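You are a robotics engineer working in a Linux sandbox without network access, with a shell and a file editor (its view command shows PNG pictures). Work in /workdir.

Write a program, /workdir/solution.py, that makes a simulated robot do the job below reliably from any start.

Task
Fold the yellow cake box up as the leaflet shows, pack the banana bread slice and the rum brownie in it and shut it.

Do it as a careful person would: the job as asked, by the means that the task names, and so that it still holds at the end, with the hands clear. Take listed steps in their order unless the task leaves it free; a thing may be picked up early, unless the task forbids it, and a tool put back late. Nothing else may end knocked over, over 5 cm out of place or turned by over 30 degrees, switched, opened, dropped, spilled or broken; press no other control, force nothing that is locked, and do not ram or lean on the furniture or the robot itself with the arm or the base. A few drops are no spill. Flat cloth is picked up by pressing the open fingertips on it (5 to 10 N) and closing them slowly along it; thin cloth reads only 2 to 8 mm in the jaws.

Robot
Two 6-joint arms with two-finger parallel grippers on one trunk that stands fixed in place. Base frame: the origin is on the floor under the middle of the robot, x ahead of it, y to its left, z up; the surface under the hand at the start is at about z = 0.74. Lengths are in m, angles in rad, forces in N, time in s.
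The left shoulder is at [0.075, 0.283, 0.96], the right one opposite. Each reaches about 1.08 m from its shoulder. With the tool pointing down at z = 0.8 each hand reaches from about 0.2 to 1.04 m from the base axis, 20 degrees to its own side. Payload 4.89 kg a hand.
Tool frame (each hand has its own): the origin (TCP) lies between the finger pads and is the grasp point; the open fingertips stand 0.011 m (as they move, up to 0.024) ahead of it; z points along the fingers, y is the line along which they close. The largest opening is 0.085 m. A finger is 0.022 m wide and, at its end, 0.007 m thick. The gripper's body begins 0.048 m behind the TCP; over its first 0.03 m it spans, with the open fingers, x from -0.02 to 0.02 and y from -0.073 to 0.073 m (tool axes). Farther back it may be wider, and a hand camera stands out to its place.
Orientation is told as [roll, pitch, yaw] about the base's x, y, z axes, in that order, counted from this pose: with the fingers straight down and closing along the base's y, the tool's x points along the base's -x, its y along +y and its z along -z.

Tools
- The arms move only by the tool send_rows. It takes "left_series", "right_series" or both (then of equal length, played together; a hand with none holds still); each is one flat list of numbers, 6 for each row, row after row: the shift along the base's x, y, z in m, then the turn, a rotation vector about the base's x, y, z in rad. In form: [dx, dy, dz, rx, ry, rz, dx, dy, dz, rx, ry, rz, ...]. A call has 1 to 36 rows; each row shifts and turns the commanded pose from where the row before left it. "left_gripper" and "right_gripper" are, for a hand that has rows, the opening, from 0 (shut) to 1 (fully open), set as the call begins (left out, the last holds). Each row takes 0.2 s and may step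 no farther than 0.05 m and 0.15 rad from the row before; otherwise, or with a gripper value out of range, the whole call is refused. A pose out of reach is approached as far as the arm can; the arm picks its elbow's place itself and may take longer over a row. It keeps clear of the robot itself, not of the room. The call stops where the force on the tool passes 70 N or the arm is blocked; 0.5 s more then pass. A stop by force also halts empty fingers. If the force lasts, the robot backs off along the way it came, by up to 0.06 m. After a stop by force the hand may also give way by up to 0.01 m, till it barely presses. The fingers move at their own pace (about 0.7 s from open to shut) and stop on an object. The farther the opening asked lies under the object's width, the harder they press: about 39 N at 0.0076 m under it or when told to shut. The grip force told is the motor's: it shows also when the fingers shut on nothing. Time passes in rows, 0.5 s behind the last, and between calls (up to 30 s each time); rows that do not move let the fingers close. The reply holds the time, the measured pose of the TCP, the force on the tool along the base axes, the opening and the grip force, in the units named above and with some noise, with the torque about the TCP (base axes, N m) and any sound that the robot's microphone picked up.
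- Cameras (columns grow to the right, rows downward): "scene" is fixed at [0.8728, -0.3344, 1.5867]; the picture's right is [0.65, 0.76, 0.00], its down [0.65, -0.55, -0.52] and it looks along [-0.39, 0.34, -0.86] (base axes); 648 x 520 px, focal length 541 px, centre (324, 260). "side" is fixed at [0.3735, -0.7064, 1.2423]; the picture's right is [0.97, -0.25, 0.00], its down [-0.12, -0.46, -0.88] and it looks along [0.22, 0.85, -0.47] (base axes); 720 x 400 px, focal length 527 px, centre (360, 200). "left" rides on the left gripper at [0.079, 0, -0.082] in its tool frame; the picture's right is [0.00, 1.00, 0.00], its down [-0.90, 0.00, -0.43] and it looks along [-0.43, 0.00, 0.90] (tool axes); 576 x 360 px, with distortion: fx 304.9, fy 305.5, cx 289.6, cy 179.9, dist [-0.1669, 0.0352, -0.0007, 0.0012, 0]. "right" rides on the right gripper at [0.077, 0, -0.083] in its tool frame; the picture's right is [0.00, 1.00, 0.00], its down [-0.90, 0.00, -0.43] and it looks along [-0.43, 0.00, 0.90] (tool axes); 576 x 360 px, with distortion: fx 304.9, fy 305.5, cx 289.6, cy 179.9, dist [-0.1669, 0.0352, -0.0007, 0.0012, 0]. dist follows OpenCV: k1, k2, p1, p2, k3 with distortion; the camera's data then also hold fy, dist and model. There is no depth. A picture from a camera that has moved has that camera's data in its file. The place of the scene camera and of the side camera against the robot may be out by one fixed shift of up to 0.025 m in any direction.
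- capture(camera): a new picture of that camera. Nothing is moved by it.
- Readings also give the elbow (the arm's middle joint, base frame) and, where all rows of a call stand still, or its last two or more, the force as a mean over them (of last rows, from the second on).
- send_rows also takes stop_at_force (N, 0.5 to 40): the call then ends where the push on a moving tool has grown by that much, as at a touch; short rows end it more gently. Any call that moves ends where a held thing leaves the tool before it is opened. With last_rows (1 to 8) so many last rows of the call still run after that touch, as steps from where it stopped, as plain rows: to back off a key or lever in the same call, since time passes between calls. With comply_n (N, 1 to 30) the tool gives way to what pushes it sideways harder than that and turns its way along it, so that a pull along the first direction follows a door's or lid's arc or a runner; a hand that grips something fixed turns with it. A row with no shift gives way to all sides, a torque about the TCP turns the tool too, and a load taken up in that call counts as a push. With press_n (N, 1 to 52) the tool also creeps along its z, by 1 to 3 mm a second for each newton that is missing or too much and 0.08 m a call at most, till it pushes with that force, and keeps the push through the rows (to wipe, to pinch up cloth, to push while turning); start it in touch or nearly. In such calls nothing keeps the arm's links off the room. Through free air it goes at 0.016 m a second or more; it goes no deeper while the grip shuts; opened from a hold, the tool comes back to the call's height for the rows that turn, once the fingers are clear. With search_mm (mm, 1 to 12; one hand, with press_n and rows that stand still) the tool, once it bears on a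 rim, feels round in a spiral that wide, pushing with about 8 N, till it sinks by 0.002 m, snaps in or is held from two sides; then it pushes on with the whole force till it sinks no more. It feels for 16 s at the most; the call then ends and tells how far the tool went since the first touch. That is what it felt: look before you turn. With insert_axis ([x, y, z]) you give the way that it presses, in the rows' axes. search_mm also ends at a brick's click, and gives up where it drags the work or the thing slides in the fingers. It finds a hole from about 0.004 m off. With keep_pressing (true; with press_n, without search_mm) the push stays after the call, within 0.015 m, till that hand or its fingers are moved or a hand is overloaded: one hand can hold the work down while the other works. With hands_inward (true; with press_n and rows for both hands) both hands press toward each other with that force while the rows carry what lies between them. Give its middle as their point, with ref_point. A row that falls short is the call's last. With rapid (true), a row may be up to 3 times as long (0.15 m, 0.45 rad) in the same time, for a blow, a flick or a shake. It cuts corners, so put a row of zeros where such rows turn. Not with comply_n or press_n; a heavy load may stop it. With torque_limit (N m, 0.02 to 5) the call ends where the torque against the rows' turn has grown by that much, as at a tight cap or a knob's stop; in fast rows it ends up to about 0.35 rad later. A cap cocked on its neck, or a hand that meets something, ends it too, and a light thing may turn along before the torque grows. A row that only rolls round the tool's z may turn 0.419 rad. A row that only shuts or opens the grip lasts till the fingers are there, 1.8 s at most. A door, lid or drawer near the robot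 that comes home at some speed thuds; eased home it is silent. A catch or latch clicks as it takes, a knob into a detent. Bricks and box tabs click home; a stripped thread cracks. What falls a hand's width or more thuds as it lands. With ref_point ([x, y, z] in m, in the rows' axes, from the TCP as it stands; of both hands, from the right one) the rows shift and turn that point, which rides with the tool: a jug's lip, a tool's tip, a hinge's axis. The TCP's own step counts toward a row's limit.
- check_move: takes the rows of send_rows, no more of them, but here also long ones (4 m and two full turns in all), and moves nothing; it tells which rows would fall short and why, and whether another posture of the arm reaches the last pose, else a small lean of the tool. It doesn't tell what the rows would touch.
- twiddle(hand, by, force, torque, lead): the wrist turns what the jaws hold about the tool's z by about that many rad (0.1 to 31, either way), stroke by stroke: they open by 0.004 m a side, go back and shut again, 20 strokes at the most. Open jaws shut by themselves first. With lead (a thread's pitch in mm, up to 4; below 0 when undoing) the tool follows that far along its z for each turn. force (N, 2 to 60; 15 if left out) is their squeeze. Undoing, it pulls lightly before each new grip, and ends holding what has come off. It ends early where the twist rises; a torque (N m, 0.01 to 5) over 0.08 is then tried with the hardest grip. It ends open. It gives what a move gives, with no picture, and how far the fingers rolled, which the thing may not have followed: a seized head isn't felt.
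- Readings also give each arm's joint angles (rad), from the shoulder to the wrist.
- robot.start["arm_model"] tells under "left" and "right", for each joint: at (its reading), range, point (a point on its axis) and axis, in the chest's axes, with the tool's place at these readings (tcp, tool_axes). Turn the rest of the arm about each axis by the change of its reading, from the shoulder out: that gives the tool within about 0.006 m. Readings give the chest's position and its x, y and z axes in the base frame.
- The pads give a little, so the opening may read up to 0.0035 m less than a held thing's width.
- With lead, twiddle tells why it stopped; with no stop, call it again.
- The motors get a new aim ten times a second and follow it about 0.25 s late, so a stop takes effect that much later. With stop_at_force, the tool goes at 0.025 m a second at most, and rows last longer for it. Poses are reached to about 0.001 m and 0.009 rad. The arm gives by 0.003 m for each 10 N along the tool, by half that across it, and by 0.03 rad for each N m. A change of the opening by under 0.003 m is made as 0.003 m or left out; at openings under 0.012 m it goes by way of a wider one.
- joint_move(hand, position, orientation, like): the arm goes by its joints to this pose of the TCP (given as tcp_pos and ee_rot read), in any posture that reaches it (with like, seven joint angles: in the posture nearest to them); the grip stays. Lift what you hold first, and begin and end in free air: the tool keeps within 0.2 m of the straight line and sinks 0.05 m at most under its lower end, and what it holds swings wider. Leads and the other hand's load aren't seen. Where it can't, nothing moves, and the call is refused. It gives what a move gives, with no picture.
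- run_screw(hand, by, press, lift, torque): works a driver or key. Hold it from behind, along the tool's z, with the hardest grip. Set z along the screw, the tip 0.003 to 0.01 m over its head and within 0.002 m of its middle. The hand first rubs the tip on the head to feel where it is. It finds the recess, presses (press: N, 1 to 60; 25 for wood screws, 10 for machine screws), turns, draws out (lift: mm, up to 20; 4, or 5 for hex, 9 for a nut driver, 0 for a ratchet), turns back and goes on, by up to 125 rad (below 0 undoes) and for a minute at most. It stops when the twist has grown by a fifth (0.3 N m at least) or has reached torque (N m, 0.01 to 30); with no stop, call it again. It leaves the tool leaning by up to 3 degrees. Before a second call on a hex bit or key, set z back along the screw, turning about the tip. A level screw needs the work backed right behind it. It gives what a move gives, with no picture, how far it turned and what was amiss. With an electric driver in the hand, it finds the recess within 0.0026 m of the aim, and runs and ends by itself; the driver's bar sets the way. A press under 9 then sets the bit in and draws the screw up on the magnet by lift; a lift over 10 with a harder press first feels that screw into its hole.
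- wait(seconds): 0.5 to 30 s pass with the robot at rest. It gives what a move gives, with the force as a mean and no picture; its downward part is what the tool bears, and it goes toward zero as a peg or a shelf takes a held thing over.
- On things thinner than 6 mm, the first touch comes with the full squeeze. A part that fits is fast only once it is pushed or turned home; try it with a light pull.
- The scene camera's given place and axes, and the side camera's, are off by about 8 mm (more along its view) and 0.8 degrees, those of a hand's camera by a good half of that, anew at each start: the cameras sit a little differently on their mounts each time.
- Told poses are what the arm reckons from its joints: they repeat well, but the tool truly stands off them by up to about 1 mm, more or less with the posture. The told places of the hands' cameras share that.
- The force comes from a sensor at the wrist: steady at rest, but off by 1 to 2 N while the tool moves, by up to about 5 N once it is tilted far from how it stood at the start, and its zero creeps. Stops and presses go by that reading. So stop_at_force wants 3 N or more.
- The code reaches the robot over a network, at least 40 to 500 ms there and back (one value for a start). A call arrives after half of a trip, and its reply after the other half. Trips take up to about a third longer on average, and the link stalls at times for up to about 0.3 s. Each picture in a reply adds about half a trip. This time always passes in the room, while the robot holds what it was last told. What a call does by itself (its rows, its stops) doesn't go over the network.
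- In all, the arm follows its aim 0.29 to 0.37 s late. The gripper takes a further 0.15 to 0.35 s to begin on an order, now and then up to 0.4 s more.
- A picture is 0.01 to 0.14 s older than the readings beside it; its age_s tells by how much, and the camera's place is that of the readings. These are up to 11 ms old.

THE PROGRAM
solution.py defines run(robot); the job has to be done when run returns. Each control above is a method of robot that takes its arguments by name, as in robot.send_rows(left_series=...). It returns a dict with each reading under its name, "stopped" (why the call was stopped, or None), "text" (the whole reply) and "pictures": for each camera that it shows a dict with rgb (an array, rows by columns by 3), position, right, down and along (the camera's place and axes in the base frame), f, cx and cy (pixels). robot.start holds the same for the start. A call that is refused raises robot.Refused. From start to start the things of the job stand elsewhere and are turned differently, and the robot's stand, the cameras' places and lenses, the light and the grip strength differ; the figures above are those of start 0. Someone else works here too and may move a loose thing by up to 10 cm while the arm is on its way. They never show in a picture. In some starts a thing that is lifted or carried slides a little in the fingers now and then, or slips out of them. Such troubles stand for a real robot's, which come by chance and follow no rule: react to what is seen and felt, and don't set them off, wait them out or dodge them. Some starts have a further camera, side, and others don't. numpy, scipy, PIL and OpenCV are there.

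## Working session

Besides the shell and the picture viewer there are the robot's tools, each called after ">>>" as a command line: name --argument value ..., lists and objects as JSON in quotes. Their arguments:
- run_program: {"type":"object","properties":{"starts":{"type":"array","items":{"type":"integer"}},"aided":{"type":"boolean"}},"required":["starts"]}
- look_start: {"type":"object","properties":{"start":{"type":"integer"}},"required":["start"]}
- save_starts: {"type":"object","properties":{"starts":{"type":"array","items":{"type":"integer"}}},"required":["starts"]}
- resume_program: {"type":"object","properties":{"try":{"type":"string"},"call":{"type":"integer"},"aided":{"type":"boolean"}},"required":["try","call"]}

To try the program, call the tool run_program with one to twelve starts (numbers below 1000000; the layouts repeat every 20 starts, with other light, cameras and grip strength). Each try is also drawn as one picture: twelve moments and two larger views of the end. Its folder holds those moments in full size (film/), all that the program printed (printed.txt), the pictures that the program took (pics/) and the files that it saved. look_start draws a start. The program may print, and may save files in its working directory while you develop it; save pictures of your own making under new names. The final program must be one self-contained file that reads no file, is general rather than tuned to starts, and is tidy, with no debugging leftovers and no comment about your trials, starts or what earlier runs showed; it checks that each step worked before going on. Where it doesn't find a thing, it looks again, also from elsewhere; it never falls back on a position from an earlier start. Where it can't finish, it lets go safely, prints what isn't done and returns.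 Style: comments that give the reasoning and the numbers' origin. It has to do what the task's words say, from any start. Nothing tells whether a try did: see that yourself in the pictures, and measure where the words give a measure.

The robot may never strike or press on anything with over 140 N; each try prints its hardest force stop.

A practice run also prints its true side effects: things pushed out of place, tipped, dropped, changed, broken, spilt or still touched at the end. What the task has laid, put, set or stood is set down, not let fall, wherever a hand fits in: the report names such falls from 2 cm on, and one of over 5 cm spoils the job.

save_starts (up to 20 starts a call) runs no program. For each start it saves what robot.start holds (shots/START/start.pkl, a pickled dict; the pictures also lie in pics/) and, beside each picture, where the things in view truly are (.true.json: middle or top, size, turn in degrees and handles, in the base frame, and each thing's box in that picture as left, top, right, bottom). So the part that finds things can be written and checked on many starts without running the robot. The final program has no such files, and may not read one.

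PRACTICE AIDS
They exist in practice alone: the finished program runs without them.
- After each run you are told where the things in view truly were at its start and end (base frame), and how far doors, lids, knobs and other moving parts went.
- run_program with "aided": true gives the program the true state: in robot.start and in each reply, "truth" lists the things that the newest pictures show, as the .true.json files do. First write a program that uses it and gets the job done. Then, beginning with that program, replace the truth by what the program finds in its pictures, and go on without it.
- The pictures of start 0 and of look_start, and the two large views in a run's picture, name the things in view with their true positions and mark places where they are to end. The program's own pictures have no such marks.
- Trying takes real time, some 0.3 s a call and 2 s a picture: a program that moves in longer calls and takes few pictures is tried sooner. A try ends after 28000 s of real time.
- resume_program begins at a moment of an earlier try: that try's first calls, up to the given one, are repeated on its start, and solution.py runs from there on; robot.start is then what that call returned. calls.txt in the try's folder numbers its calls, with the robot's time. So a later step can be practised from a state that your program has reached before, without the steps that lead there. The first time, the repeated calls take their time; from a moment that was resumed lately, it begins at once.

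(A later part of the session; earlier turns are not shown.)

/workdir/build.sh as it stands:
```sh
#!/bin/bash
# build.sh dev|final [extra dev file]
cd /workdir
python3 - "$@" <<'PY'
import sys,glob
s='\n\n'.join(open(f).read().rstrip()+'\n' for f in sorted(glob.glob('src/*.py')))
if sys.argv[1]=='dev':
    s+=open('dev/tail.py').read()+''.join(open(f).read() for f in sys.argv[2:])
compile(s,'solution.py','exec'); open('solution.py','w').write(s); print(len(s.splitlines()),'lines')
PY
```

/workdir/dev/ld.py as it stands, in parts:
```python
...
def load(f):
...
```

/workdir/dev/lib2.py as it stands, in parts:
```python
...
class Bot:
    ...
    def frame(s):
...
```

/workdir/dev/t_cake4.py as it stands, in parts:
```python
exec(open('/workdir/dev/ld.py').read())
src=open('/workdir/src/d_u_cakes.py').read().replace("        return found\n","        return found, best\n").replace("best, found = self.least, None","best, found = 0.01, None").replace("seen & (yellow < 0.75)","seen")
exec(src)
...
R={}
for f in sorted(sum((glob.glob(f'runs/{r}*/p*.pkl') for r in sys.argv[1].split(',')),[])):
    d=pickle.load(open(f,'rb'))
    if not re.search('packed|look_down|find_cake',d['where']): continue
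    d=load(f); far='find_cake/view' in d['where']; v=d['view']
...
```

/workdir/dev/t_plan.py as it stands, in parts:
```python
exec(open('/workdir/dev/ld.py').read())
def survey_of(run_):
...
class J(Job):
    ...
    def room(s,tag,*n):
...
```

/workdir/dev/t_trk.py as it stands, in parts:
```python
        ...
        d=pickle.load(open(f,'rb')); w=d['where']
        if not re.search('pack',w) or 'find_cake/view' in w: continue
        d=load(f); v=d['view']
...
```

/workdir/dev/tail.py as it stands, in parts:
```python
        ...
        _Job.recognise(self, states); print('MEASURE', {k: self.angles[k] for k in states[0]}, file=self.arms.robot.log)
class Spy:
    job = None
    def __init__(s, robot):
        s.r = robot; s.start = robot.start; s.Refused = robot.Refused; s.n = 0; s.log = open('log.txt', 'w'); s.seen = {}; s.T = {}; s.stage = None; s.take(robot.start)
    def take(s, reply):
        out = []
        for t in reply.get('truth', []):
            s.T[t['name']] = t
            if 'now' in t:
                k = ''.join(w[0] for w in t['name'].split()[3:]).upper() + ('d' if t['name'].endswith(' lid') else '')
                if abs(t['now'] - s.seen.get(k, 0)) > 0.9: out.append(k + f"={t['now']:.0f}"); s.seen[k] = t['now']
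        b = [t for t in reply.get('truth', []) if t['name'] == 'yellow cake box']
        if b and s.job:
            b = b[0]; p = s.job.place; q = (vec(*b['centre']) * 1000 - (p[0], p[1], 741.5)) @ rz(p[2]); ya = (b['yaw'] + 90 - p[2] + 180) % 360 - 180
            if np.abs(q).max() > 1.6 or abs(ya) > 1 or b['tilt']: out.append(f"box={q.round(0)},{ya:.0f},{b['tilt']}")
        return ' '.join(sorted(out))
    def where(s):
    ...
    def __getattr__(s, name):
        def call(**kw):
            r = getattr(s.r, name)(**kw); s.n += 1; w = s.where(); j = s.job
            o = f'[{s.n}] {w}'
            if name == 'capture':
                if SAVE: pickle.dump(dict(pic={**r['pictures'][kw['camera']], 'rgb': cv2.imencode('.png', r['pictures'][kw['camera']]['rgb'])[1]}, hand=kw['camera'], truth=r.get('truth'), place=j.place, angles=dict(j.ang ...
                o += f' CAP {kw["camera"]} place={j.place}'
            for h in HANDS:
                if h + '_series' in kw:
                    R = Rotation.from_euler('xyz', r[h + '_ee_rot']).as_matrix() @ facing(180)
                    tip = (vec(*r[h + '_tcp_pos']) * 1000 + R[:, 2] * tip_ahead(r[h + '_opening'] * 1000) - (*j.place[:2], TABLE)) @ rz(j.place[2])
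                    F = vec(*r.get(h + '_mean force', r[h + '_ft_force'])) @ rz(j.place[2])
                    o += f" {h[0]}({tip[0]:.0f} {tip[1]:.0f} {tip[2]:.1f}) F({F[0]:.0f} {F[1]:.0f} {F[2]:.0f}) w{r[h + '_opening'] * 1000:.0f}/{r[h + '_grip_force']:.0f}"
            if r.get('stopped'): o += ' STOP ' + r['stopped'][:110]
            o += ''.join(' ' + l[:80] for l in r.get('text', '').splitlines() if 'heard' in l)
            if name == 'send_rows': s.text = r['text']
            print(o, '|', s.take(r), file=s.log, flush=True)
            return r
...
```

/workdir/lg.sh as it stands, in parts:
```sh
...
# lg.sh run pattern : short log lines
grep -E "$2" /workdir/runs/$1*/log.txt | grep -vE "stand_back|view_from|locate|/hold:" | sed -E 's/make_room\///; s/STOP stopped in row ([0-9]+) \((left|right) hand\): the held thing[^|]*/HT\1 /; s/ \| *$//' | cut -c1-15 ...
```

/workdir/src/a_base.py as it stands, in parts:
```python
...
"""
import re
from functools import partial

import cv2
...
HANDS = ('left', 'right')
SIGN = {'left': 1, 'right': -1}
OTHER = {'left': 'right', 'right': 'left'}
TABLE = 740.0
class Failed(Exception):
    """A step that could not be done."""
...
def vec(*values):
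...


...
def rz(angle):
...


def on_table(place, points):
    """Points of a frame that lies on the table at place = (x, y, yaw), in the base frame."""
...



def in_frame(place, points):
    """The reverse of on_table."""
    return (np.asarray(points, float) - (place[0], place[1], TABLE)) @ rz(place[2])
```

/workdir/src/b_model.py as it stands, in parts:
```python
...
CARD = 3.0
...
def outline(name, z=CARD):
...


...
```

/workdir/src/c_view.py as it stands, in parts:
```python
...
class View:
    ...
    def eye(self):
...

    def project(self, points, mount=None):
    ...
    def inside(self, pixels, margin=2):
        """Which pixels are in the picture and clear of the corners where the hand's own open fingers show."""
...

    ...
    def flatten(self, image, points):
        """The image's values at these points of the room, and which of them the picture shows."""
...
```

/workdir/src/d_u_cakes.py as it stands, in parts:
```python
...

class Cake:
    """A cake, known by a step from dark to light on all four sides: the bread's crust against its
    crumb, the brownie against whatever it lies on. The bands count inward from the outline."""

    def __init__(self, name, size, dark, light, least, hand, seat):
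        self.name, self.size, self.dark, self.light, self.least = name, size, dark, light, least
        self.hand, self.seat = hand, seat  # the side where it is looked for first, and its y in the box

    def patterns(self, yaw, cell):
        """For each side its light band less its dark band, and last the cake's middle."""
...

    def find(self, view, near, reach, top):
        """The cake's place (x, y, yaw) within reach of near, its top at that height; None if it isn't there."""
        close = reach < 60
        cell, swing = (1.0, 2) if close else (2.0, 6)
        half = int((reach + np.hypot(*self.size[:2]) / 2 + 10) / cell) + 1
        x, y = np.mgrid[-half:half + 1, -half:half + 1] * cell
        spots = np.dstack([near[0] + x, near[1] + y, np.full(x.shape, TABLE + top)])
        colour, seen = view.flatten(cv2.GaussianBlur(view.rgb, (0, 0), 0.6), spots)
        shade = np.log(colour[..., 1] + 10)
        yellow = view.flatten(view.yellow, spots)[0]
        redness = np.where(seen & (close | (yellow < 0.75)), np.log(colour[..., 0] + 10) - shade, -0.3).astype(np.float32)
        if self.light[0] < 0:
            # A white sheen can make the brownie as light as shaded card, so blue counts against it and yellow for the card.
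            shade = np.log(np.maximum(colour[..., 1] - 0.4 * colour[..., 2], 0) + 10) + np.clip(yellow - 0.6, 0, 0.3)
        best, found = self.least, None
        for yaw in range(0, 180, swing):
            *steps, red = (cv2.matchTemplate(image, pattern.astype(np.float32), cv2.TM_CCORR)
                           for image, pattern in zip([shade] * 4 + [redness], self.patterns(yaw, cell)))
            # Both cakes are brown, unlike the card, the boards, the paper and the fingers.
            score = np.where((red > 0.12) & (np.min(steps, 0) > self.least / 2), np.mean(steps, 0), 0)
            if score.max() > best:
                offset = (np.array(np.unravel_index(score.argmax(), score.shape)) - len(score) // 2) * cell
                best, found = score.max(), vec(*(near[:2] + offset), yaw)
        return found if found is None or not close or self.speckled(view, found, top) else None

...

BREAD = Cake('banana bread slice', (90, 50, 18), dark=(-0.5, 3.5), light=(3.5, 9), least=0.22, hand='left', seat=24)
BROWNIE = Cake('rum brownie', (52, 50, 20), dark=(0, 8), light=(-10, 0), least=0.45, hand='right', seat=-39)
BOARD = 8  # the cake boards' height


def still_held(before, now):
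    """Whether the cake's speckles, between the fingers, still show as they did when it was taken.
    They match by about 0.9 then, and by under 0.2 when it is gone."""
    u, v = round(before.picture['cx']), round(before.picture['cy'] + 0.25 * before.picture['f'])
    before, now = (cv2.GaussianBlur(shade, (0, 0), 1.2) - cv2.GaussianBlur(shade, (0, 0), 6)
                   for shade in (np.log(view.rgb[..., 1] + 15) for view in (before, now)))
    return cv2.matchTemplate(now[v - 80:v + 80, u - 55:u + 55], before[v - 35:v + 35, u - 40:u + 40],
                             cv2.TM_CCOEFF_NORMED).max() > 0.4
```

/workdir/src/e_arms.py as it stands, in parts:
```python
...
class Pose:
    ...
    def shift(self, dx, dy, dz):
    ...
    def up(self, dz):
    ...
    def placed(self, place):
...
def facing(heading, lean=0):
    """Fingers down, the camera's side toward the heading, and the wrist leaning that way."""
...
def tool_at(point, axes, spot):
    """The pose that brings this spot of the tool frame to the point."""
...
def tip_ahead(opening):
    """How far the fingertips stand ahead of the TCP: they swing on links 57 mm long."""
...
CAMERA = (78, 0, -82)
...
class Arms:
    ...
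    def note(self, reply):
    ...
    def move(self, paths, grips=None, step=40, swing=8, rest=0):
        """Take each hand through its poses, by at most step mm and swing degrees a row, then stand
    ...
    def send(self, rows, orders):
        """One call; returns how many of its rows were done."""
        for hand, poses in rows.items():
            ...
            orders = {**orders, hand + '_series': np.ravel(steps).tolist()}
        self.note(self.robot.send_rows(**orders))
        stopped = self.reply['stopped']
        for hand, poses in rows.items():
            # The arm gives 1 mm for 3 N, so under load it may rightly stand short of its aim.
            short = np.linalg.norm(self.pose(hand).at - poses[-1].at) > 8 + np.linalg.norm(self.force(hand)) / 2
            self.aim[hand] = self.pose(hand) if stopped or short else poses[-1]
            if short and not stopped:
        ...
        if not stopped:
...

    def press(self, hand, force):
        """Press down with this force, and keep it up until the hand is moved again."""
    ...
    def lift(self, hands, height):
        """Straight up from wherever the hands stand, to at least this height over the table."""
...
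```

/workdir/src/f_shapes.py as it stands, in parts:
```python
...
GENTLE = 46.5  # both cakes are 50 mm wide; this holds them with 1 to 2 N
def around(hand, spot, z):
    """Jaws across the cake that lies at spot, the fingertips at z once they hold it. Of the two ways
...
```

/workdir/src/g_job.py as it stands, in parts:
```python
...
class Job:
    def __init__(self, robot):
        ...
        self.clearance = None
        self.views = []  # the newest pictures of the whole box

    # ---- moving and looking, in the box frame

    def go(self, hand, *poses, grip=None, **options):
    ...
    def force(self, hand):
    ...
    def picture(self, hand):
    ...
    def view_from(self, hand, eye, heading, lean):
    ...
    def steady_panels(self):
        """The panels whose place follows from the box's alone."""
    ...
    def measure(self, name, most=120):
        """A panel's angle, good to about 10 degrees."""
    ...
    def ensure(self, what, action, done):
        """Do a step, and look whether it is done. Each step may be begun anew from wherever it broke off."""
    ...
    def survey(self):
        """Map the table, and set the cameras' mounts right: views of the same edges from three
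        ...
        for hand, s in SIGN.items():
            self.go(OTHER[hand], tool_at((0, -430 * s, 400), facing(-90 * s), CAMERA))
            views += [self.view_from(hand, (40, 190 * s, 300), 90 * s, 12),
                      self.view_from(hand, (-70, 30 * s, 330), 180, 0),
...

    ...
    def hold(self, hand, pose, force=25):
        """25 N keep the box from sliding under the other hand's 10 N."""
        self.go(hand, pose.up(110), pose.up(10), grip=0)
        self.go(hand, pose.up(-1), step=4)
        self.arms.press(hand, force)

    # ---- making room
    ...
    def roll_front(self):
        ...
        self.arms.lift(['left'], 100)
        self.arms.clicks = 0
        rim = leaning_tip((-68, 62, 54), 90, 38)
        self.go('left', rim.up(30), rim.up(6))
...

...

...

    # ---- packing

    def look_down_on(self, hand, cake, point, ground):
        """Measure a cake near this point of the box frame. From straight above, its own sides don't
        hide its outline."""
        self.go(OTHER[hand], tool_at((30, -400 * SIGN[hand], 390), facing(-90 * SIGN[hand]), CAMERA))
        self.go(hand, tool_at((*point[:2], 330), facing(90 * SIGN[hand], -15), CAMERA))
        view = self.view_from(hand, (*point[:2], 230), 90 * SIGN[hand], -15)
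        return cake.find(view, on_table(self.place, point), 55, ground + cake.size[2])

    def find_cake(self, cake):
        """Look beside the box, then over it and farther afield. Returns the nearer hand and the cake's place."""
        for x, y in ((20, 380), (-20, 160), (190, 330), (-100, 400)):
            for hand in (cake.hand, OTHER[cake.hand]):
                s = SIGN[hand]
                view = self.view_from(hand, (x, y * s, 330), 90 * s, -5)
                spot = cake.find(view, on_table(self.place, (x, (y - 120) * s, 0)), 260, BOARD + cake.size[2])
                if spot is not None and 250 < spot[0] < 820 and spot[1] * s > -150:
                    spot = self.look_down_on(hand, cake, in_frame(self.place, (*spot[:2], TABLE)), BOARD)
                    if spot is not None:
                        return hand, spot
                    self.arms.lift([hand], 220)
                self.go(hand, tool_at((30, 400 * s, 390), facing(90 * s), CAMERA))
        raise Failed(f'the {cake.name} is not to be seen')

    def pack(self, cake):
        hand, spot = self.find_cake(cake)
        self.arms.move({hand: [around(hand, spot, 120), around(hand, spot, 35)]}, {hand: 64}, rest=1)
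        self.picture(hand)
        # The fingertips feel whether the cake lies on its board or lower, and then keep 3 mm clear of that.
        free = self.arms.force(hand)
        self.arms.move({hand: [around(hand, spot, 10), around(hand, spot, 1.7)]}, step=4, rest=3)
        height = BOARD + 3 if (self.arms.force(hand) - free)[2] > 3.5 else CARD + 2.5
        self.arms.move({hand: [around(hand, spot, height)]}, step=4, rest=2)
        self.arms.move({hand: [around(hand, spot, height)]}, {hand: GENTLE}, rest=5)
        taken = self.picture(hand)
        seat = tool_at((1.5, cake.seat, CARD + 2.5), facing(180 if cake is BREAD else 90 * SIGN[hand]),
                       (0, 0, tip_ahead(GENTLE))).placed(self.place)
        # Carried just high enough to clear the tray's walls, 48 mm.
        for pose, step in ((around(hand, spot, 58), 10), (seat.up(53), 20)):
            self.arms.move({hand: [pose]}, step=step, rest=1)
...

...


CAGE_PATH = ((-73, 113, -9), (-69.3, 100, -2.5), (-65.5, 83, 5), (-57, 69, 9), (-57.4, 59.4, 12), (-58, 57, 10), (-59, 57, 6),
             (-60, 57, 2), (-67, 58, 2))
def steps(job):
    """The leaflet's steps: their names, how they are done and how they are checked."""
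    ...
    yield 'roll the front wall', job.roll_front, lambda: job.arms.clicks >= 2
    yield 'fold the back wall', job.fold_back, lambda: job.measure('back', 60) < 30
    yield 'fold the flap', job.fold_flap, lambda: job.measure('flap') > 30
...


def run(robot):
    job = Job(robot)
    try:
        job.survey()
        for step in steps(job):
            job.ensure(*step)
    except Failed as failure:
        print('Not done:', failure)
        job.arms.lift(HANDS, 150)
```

```bash
cd /workdir && python3 - <<'E'
p='src/d_u_cakes.py'; s=open(p).read()
a=s.index("    def find(self"); b=s.index("BREAD = Cake(")
s=s[:a]+'''    def find(self, view, near, reach, ground):
        """The cake's place (x, y, yaw) by its outline, within reach of near; None if it isn't there."""
        close = reach < 100
        cell, swing = (1.0, 2) if close else (2.0, 6)
        half = int((reach + np.hypot(*self.size[:2]) / 2 + 10) / cell) + 1
        x, y = np.mgrid[-half:half + 1, -half:half + 1] * cell
        spots = np.dstack([near[0] + x, near[1] + y, np.full(x.shape, TABLE + ground + self.size[2])])
        colour, seen = view.flatten(cv2.GaussianBlur(view.rgb, (0, 0), 0.6), spots)
        shade = np.log(colour[..., 1] + 10)
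        yellow = view.flatten(view.yellow, spots)[0]
        redness = np.where(seen & (close | (yellow < 0.75)), np.log(colour[..., 0] + 10) - shade, -0.3).astype(np.float32)
        if self.light[0] < 0:
            # A white sheen lightens the brownie, so blue counts against it. Shaded card may be darker still, but is yellow.
            shade = yellow if ground == CARD else np.log(np.maximum(colour[..., 1] - 0.4 * colour[..., 2], 0) + 10)
        best, found = self.least, None
        for yaw in range(0, 180, swing):
            *steps, red = (cv2.matchTemplate(image, pattern.astype(np.float32), cv2.TM_CCORR)
                           for image, pattern in zip([shade] * 4 + [redness], self.patterns(yaw, cell)))
            # Both cakes are brown, unlike the card, the boards, the paper and the fingers.
            score = np.where((red > 0.12) & (np.min(steps, 0) > self.least / 2), np.mean(steps, 0), 0)
            if score.max() > best:
                best, found = score.max(), vec(*(near[:2] + cell * peak(score)), yaw)
        return found if found is None or not close or self.speckled(view, found, ground) else None

    def top(self, view, spot, ground, margin=0, cell=1.0):
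        """The logarithm of the light on the cake's top, if it lay at spot, without its rounded edge."""
        counts = np.round((self.size[:2] / 2 - 6 + margin) / cell)
        x, y = np.meshgrid(*(cell * np.arange(-n, n + 1) for n in counts), indexing='ij')
        colour = view.flatten(view.rgb, on_table(spot, np.dstack([x, y, np.full(x.shape, ground + self.size[2])])))[0]
        return np.log(colour[..., :2].mean(2) + 25)

    def speckled(self, view, spot, ground):
        """The box's walls can look like a cake's outline, but not like its dark seeds or light nuts.
        Those curve the shade in all directions, by 0.035 per square mm or more; card stays under 0.02."""
        shade = cv2.GaussianBlur(self.top(view, spot, ground), (0, 0), 1.1)
        xx, yy, xy = (cv2.Sobel(shade, -1, i, j)[2:-2, 2:-2] / 4 for i, j in ((2, 0), (0, 2), (1, 1)))
        return np.percentile(np.sign(self.light[0]) * (xx + yy) / 2 - np.hypot((xx - yy) / 2, xy), 99) > 0.02

    def speckles(self, view, spot, ground, margin=0):
        """The pattern of the seeds or nuts, without the smooth shadows and sheen."""
        shade = self.top(view, spot, ground, margin, GRAIN)
        return np.clip(cv2.GaussianBlur(shade, (0, 0), 1.2) - cv2.GaussianBlur(shade, (0, 0), 4), -0.3, 0.3)

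    def track(self, speckles, view, near, reach, swing):
        """The cake's place by its speckles, within reach mm and swing degrees of near, on its board
        or lower; None if it isn't there. The same speckles match by 0.7 or more, others by under 0.3."""
        best, found = 0.42, None
        for ground in (BOARD, CARD / 2):
            for yaw in near[2] + np.arange(-swing, swing + 1, 2):
                spot = vec(*near[:2], yaw)
                score = cv2.matchTemplate(self.speckles(view, spot, ground, reach), speckles, cv2.TM_CCOEFF_NORMED)
                if score.max() > best:
                    best, found = score.max(), vec(*on_table(spot, (*GRAIN * peak(score), 0))[:2], yaw)
        return found


'''+s[b:]
s=s.replace("self.name, self.size, self.dark, self.light, self.least = name, size, dark, light, least","self.name, self.size, self.dark, self.light, self.least = name, vec(*size), dark, light, least")
s=s.replace("BOARD = 8  # the cake boards' height\n","")
s=s.replace('''class Cake:''','''BOARD = 8  # the cake boards' height
GRAIN = 0.7  # what a pixel covers in a close look


def peak(score):
    """Where the score is highest, in cells from its middle."""
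    return np.subtract(np.unravel_index(score.argmax(), score.shape), np.array(score.shape) // 2)


class Cake:''')
open(p,'w').write(s)
E
cat > dev/t_cake5.py <<'E'
exec(open('/workdir/dev/ld.py').read())
R={}
for f in sorted(sum((glob.glob(f'runs/{r}*/p*.pkl') for r in sys.argv[1].split(',')),[])):
    d=pickle.load(open(f,'rb'))
    if not re.search('packed|look_down|find_cake',d['where']): continue
    d=load(f); far='find_cake/view' in d['where']; v=d['view']
    for c in (BREAD,BROWNIE):
        t=[t for t in d['truth'] if t['name']==c.name]; p=vec(*t[0]['centre'])*1000 if t else vec(9e3,0,9e3)
        near=v.eye()-(0,120*SIGN[d['hand']]*far,0); reach=260 if far else 65
        inbox=np.all(np.abs(in_frame(d['place'],near)[:2])<(72,87)) and not far
        s=c.find(v,near,reach,CARD if inbox else BOARD); there=np.abs(p[:2]-near[:2]).max()<reach-5 and v.inside(v.project(p),25)
        e=np.linalg.norm(s[:2]-p[:2]) if s is not None else 0
        k='none' if s is None and not there else 'MISS' if s is None else 'hit' if e<12 else 'FALSE'
        R.setdefault((c.name[:3],'far' if far else 'box' if inbox else 'close',k),[]).append((round(e,1),f[5:-4].replace('_start','s')))
for k in sorted(R): print(k,len(R[k]),max(R[k]) if k[2] in('hit','none') else R[k][:8])
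E
time python3 dev/t_cake5.py 053,054,056,057
```

```text
('ban', 'box', 'hit') 30 (np.float64(3.6), '057s8/p360')
('ban', 'box', 'none') 5 (0, '057s8/p324')
('ban', 'close', 'hit') 8 (np.float64(2.9), '053s7/p021')
('ban', 'close', 'none') 4 (0, '057s8/p263')
('ban', 'far', 'FALSE') 3 [(np.float64(19.7), '057s5/p268'), (np.float64(19.2), '057s5/p296'), (np.float64(18.6), '057s5/p329')]
('ban', 'far', 'MISS') 3 [(0, '053s7/p043'), (0, '053s7/p073'), (0, '053s7/p103')]
('ban', 'far', 'hit') 17 (np.float64(7.0), '057s5/p307')
('ban', 'far', 'none') 12 (0, '057s8/p356')
('rum', 'box', 'MISS') 15 [(0, '057s5/p294'), (0, '057s5/p300'), (0, '057s5/p311'), (0, '057s5/p327'), (0, '057s5/p333'), (0, '057s5/p356'), (0, '057s8/p285'), (0, '057s8/p291')]
('rum', 'box', 'hit') 8 (np.float64(2.7), '054s7/p049')
('rum', 'box', 'none') 12 (0, '057s8/p257')
('rum', 'close', 'hit') 4 (np.float64(2.5), '057s8/p263')
('rum', 'close', 'none') 8 (0, '057s8/p235')
('rum', 'far', 'MISS') 1 [(0, '057s5/p307')]
('rum', 'far', 'hit') 17 (np.float64(11.1), '057s8/p328')
('rum', 'far', 'none') 17 (0, '057s8/p317')
real	0m29.068s
user	0m28.637s
sys	0m0.560s
```

```bash
cd /workdir && cat > /tmp/t.py <<'E'
exec(open('/workdir/dev/ld.py').read())
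np.set_printoptions(precision=2)
ims=[]
for f in ('057_start5/p294','057_start8/p285','057_start4/p300','054_start7/p049'):
    d=load('runs/'+f+'.pkl'); v=d['view']; c=BROWNIE; t=[t for t in d['truth'] if t['name']==c.name][0]; p=vec(*t['centre'])*1000
    P=list(c.patterns(t['yaw'],1.0)); h=len(P[0])//2; x,y=np.mgrid[-h:h+1,-h:h+1]
    sp=np.dstack([p[0]+x,p[1]+y,x*0+763.]); ye=v.flatten(v.yellow,sp)[0]; col=v.flatten(v.rgb,sp)[0]
    print(f,vec(*[(ye*q).sum() for q in P]),((np.log(col[...,0]+10)-np.log(col[...,1]+10))*P[4]).sum(),c.speckled(v,vec(*p[:2],t['yaw']),3),col[h,h],col[h-32,h],col[h,h-32])
    ims.append(np.vstack([col[...,::-1],np.dstack([ye*200]*3)]).clip(0,255).astype(np.uint8))
cv2.imwrite('/tmp/a.png',cv2.resize(np.hstack(ims),None,fx=3,fy=3))
E
python3 /tmp/t.py
```

```text
057_start5/p294 [-0.01  0.36  0.47  0.43  0.48] 0.45749398276586306 True [74.63 47.67 21.59] [80.91 49.91  2.63] [33.16 13.01  1.  ]
057_start8/p285 [ 0.39 -0.01  0.39  0.55  0.34] 0.38361550389503946 True [53.3  32.3  18.05] [83.67 55.66  3.  ] [18.96  5.24  0.27]
057_start4/p300 [0.38 0.5  0.42 0.51 0.3 ] 0.3156770513421069 True [60.27 41.27 27.49] [80.5  52.84  2.56] [57.66 37.88  4.  ]
054_start7/p049 [0.31 0.52 0.54 0.41 0.18] 0.24464895209487608 True [106.62  84.12  70.6 ] [117.    75.69   4.03] [105.66  87.82  29.19]
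```

```bash
cd /workdir && python3 - <<'E'
p='src/d_u_cakes.py'; s=open(p).read()
s=s.replace('''            # A white sheen lightens the brownie, so blue counts against it. Shaded card may be darker still, but is yellow.
            shade = yellow if ground == CARD else np.log(np.maximum(colour[..., 1] - 0.4 * colour[..., 2], 0) + 10)
''','''            # A white sheen lightens the brownie, so blue counts against it. Shaded card is as dark, but has no blue.
            shade = np.log(np.maximum(colour[..., 1] - 0.4 * colour[..., 2], 0) + 10)
            if ground == CARD:
                shade = yellow - 0.5 * np.log(colour[..., 2] + 5)
''')
open(p,'w').write(s)
E
time python3 dev/t_cake5.py 053,054,056,057 | grep "'rum'"
```

```text
('rum', 'box', 'MISS') 2 [(0, '057s5/p327'), (0, '057s5/p333')]
('rum', 'box', 'hit') 21 (np.float64(3.9), '057s5/p356')
('rum', 'box', 'none') 12 (0, '057s8/p257')
('rum', 'close', 'hit') 4 (np.float64(2.5), '057s8/p263')
('rum', 'close', 'none') 8 (0, '057s8/p235')
('rum', 'far', 'MISS') 1 [(0, '057s5/p307')]
('rum', 'far', 'hit') 17 (np.float64(11.1), '057s8/p328')
('rum', 'far', 'none') 17 (0, '057s8/p317')
real	0m28.989s
user	0m28.746s
sys	0m0.444s
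```

```bash
cd /workdir && grep -H heard runs/05[0-7]*/log.txt | sed -E 's/runs\///; s/\/log.txt//; s/\| .*//' | cut -c1-150
```

```text
050_start16:[150] roll_front:792 r(-68 -5 14.6) F(-0 0 -1) w26/0 heard: click, click 
052_start7:[136] roll_front:877 r(-68 -5 14.1) F(1 -0 0) w25/0 heard: click, click 
056_start0:[132] roll_front/press:562 l(-65 54 54.9) F(1 0 29) w0/31 STOP stopped in row 7 (right hand): the held thing left the tool; the commanded p
056_start1:[150] roll_front:941 r(-68 -6 14.3) F(0 -0 0) w25/0 heard: click, click 
056_start2:[134] roll_front:941 r(-68 -5 14.2) F(1 -0 -1) w25/0 heard: click, click 
056_start3:[132] roll_front/press:562 l(-65 54 55.0) F(0 2 27) w0/23 STOP stopped in row 7 (right hand): the held thing left the tool; the commanded p
057_start4:[146] roll_front/press:578 l(-65 53 54.9) F(-0 -0 28) w0/29 STOP stopped in row 7 (right hand): the held thing left the tool; the commanded
057_start5:[141] roll_front:957 r(-68 -6 14.8) F(-0 0 0) w25/0 heard: click, click 
057_start6:[144] roll_front:957 r(-68 -5 13.6) F(-0 0 -0) w25/0 heard: click, click 
057_start8:[141] roll_front:957 r(-68 -6 13.7) F(-0 0 0) w25/0 heard: click, click 
```

```bash
cd /workdir && python3 - <<'E'
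p='src/g_job.py'; s=open(p).read()
a=s.index("    # ---- packing"); b=s.index("CAGE_PATH = ((")
s=s[:a]+'''    # ---- packing

    def park(self, hand):
        self.go(hand, tool_at((30, 400 * SIGN[hand], 390), facing(90 * SIGN[hand]), CAMERA))

    def look_down_on(self, hand, cake, point):
        """Measure a cake near this point of the box frame. From straight above, its own sides don't
        hide its outline. Once it was seen, its speckles tell its place more surely still."""
        self.park(OTHER[hand])
        self.go(hand, tool_at((*point[:2], 330), facing(90 * SIGN[hand], -15), CAMERA))
        view = self.view_from(hand, (*point[:2], 230), 90 * SIGN[hand], -15)
        near = on_table(self.place, point) * (1, 1, 0)
        spot = cake.track(self.speckles[cake], view, near, 65, 180) if cake in self.speckles else None
        if spot is None:
            ground = CARD if np.all(np.abs(point[:2]) < (72, 87)) else BOARD
            spot = cake.find(view, near, 65, ground)
            if spot is not None:
                self.speckles[cake] = cake.speckles(view, spot, ground)
        return spot

    def find_cake(self, cake):
        """Look beside the box, then over it and farther afield. Returns the nearer hand and the cake's place."""
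        if cake in self.misplaced:
            return cake.hand, self.misplaced.pop(cake)
        for x, y in ((20, 380), (-20, 160), (190, 330), (-100, 400)):
            for hand in (cake.hand, OTHER[cake.hand]):
                s = SIGN[hand]
                view = self.view_from(hand, (x, y * s, 330), 90 * s, -5)
                spot = cake.find(view, on_table(self.place, (x, (y - 120) * s, 0)), 260, BOARD)
                if spot is not None and 250 < spot[0] < 820 and spot[1] * s > -150:
                    spot = self.look_down_on(hand, cake, in_frame(self.place, (*spot[:2], TABLE)))
                    if spot is not None:
                        return hand, spot
                    self.arms.lift([hand], 220)
                self.park(hand)
        raise Failed(f'the {cake.name} is not to be seen')

    def take(self, hand, cake, spot):
        """Close the jaws round the cake. Returns their pose."""
        self.arms.move({hand: [around(hand, spot, 120), around(hand, spot, 35)]}, {hand: 64}, rest=1)
        # Each finger has 7 mm of room. Along the cake, the slanting view is unsure by 6 mm where it lies lower.
        seen = cake.track(self.speckles[cake], self.picture(hand), spot, 12, 6)
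        if seen is None or np.any(np.abs(in_frame(spot, (*seen[:2], TABLE))[:2]) > (9, 4)):
            raise Failed(f'the {cake.name} is not where it was')
        # The fingertips feel whether the cake lies on its board or lower, and then keep 3 mm clear of that.
        free = self.arms.force(hand)
        self.arms.move({hand: [around(hand, spot, 10), around(hand, spot, 1.7)]}, step=4, rest=3)
        grip = around(hand, spot, BOARD + 3 if (self.arms.force(hand) - free)[2] > 3.5 else CARD + 2.5)
        self.arms.move({hand: [grip]}, step=4, rest=2)
        self.arms.move({hand: [grip]}, {hand: GENTLE}, rest=5)
        return grip

    def set_down(self, hand, pose):
        self.arms.move({hand: [pose.up(10)]}, step=10)
        self.arms.move({hand: [pose]}, step=3, rest=1)
        self.arms.move({hand: [pose]}, {hand: 56}, rest=4)
        self.arms.move({hand: [pose.up(70)]}, step=12)

    def pack(self, cake):
        hand, spot = self.find_cake(cake)
        grip = self.take(hand, cake, spot)
        taken = self.picture(hand)
        seat = tool_at((1.5, cake.seat, CARD + 2.5), facing(180 if cake is BREAD else 90 * SIGN[hand]),
                       (0, 0, tip_ahead(GENTLE)))
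        # It is carried just high enough to clear the tray's walls, 48 mm, and round the raised lid.
        way = [around(hand, spot, 58), seat.up(53).placed(self.place)]
        x, y, _ = in_frame(self.place, grip.at)
        if x > 75:
            wide = np.sign(y) * max(abs(y), 170) - cake.seat
            way[1:1] = [way[0].shift(*rz(self.place[2]) @ (0, wide + cake.seat - y, 0)),
                        seat.shift(0, wide, 53).placed(self.place)]
        try:
            for k, pose in enumerate(way):
                self.arms.move({hand: [pose]}, step=20 if k else 10, rest=1)
                if not still_held(taken, self.picture(hand)):
                    raise Failed(f'the {cake.name} has slipped out')
            if fit_box([self.picture(OTHER[hand])], self.place, self.angles, self.steady_panels(), (4,))[1] < 0.2:
                raise Failed('the box is not where it was')
        except Failed:
            if still_held(taken, self.picture(hand)):
                self.arms.move({hand: way[k::-1]}, step=20)
                self.set_down(hand, grip)
            raise
        self.set_down(hand, seat.placed(self.place))

    def packed(self, cake):
        """Whether the cake lies on the box's floor, clear of where the flap and the wings come down."""
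        spot = self.look_down_on(cake.hand, cake, (0, cake.seat / 2, 0))
        if spot is None:
            return False
        corners = in_frame(self.place, on_table(spot, vec((1, 1, 0), (1, -1, 0), (-1, 1, 0), (-1, -1, 0)) * cake.size / 2))
        if np.all(np.abs(corners[:, :2] - (1.5, 0)) < (56, 75)):
            return True
        self.misplaced[cake] = spot
        return False


'''+s[b:]
s=s.replace('''        self.views = []  # the newest pictures of the whole box
''','''        self.views = []  # the newest pictures of the whole box
        self.speckles = {}  # each cake's pattern, once it was seen
        self.misplaced = {}  # where a cake lies in the box, if not rightly
''')
s=s.replace('''            self.go(OTHER[hand], tool_at((0, -430 * s, 400), facing(-90 * s), CAMERA))
''','''            self.park(OTHER[hand])
''') if False else s
s=s.replace('''        self.go(hand, pose.up(110), pose.up(10), grip=0)
        self.go(hand, pose.up(-1), step=4)
        self.arms.press(hand, force)
''','''        self.go(hand, pose.up(110), pose.up(10), grip=0, rest=2)
        free = self.force(hand)
        self.go(hand, pose.up(-4), step=4, rest=2)
        if (self.force(hand) - free)[2] < 2:
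            raise Failed('the box is not under the hand')
        self.arms.press(hand, force)
''')
s=s.replace("        self.arms.clicks = 0\n","")
s=s.replace("job.fold_back, lambda: job.measure('back', 60) < 30","job.fold_back, lambda: 'lid' in job.angles and job.measure('back', 60) < 30")
a=s.index("def run(robot)")
s=s[:a]+'''def run(robot):
    job = Job(robot)
    pending = []
    try:
        pending = [what for what, _, _ in steps(job)]
        job.survey()
        for step in steps(job):
            job.ensure(*step)
            pending.pop(0)
    except Failed as failure:
        print(f'Giving up: {failure}. Not done:', ', '.join(pending))
        with suppress(Failed):
            job.arms.lift(HANDS, 150)
'''.replace("    pending = []\n    try:\n        pending = [what for what, _, _ in steps(job)]\n","    pending = [what for what, _, _ in steps(job)]\n    try:\n")
open(p,'w').write(s)
p='src/a_base.py'; s=open(p).read()
s=s.replace("import re\nfrom functools","import re\nfrom contextlib import suppress\nfrom functools").replace("TABLE)\n\n\n\ndef in_frame","TABLE)\n\n\ndef in_frame")
open(p,'w').write(s)
p='src/e_arms.py'; s=open(p).read()
s=s.replace('''        self.note(self.robot.send_rows(**orders))
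''','''        try:
            self.note(self.robot.send_rows(**orders))
        except self.robot.Refused as refusal:
            raise Failed(str(refusal))
''')
open(p,'w').write(s)
p='dev/tail.py'; s=open(p).read()
s=s.replace("/{r[h + '_grip_force']:.0f}\"","/{r[h + '_grip_force']:.1f}\"")
s=s.replace("class Spy:","""_fit = fit_box
def fit_box(*a, **k):
    r = _fit(*a, **k); print(f'FIT {r[1]:.2f}', r[0] - a[1], file=Spy.job.arms.robot.log); return r
_held = still_held
class Spy:""")
s=s.replace("""        b = [t for t in reply.get('truth', []) if t['name'] == 'yellow cake box']""","""        for t in reply.get('truth', []):
            if t['name'] in ('banana bread slice', 'rum brownie', 'green cake board', 'white cake board'):
                q = vec(*t['centre']) * 1000; k = t['name']
                if np.abs(q - s.last.get(k, q)).max() > 2.5 or t['tilt'] > 2: out.append(f"{k[:3]}@{in_frame(s.job.place, q).round(0)},{t['yaw'] - s.job.place[2]:.0f},t{t['tilt']}")
                if k not in s.last or np.abs(q - s.last[k]).max() > 2.5: s.last[k] = q
        b = [t for t in reply.get('truth', []) if t['name'] == 'yellow cake box']""").replace("s.seen = {}; s.T","s.last = {}; s.seen = {}; s.T")
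open(p,'w').write(s)
E
grep -n "suppress" src/*.py | head; ./build.sh dev
```

```text
src/a_base.py:8:from contextlib import suppress
src/g_job.py:468:        with suppress(Failed):
1287 lines
```

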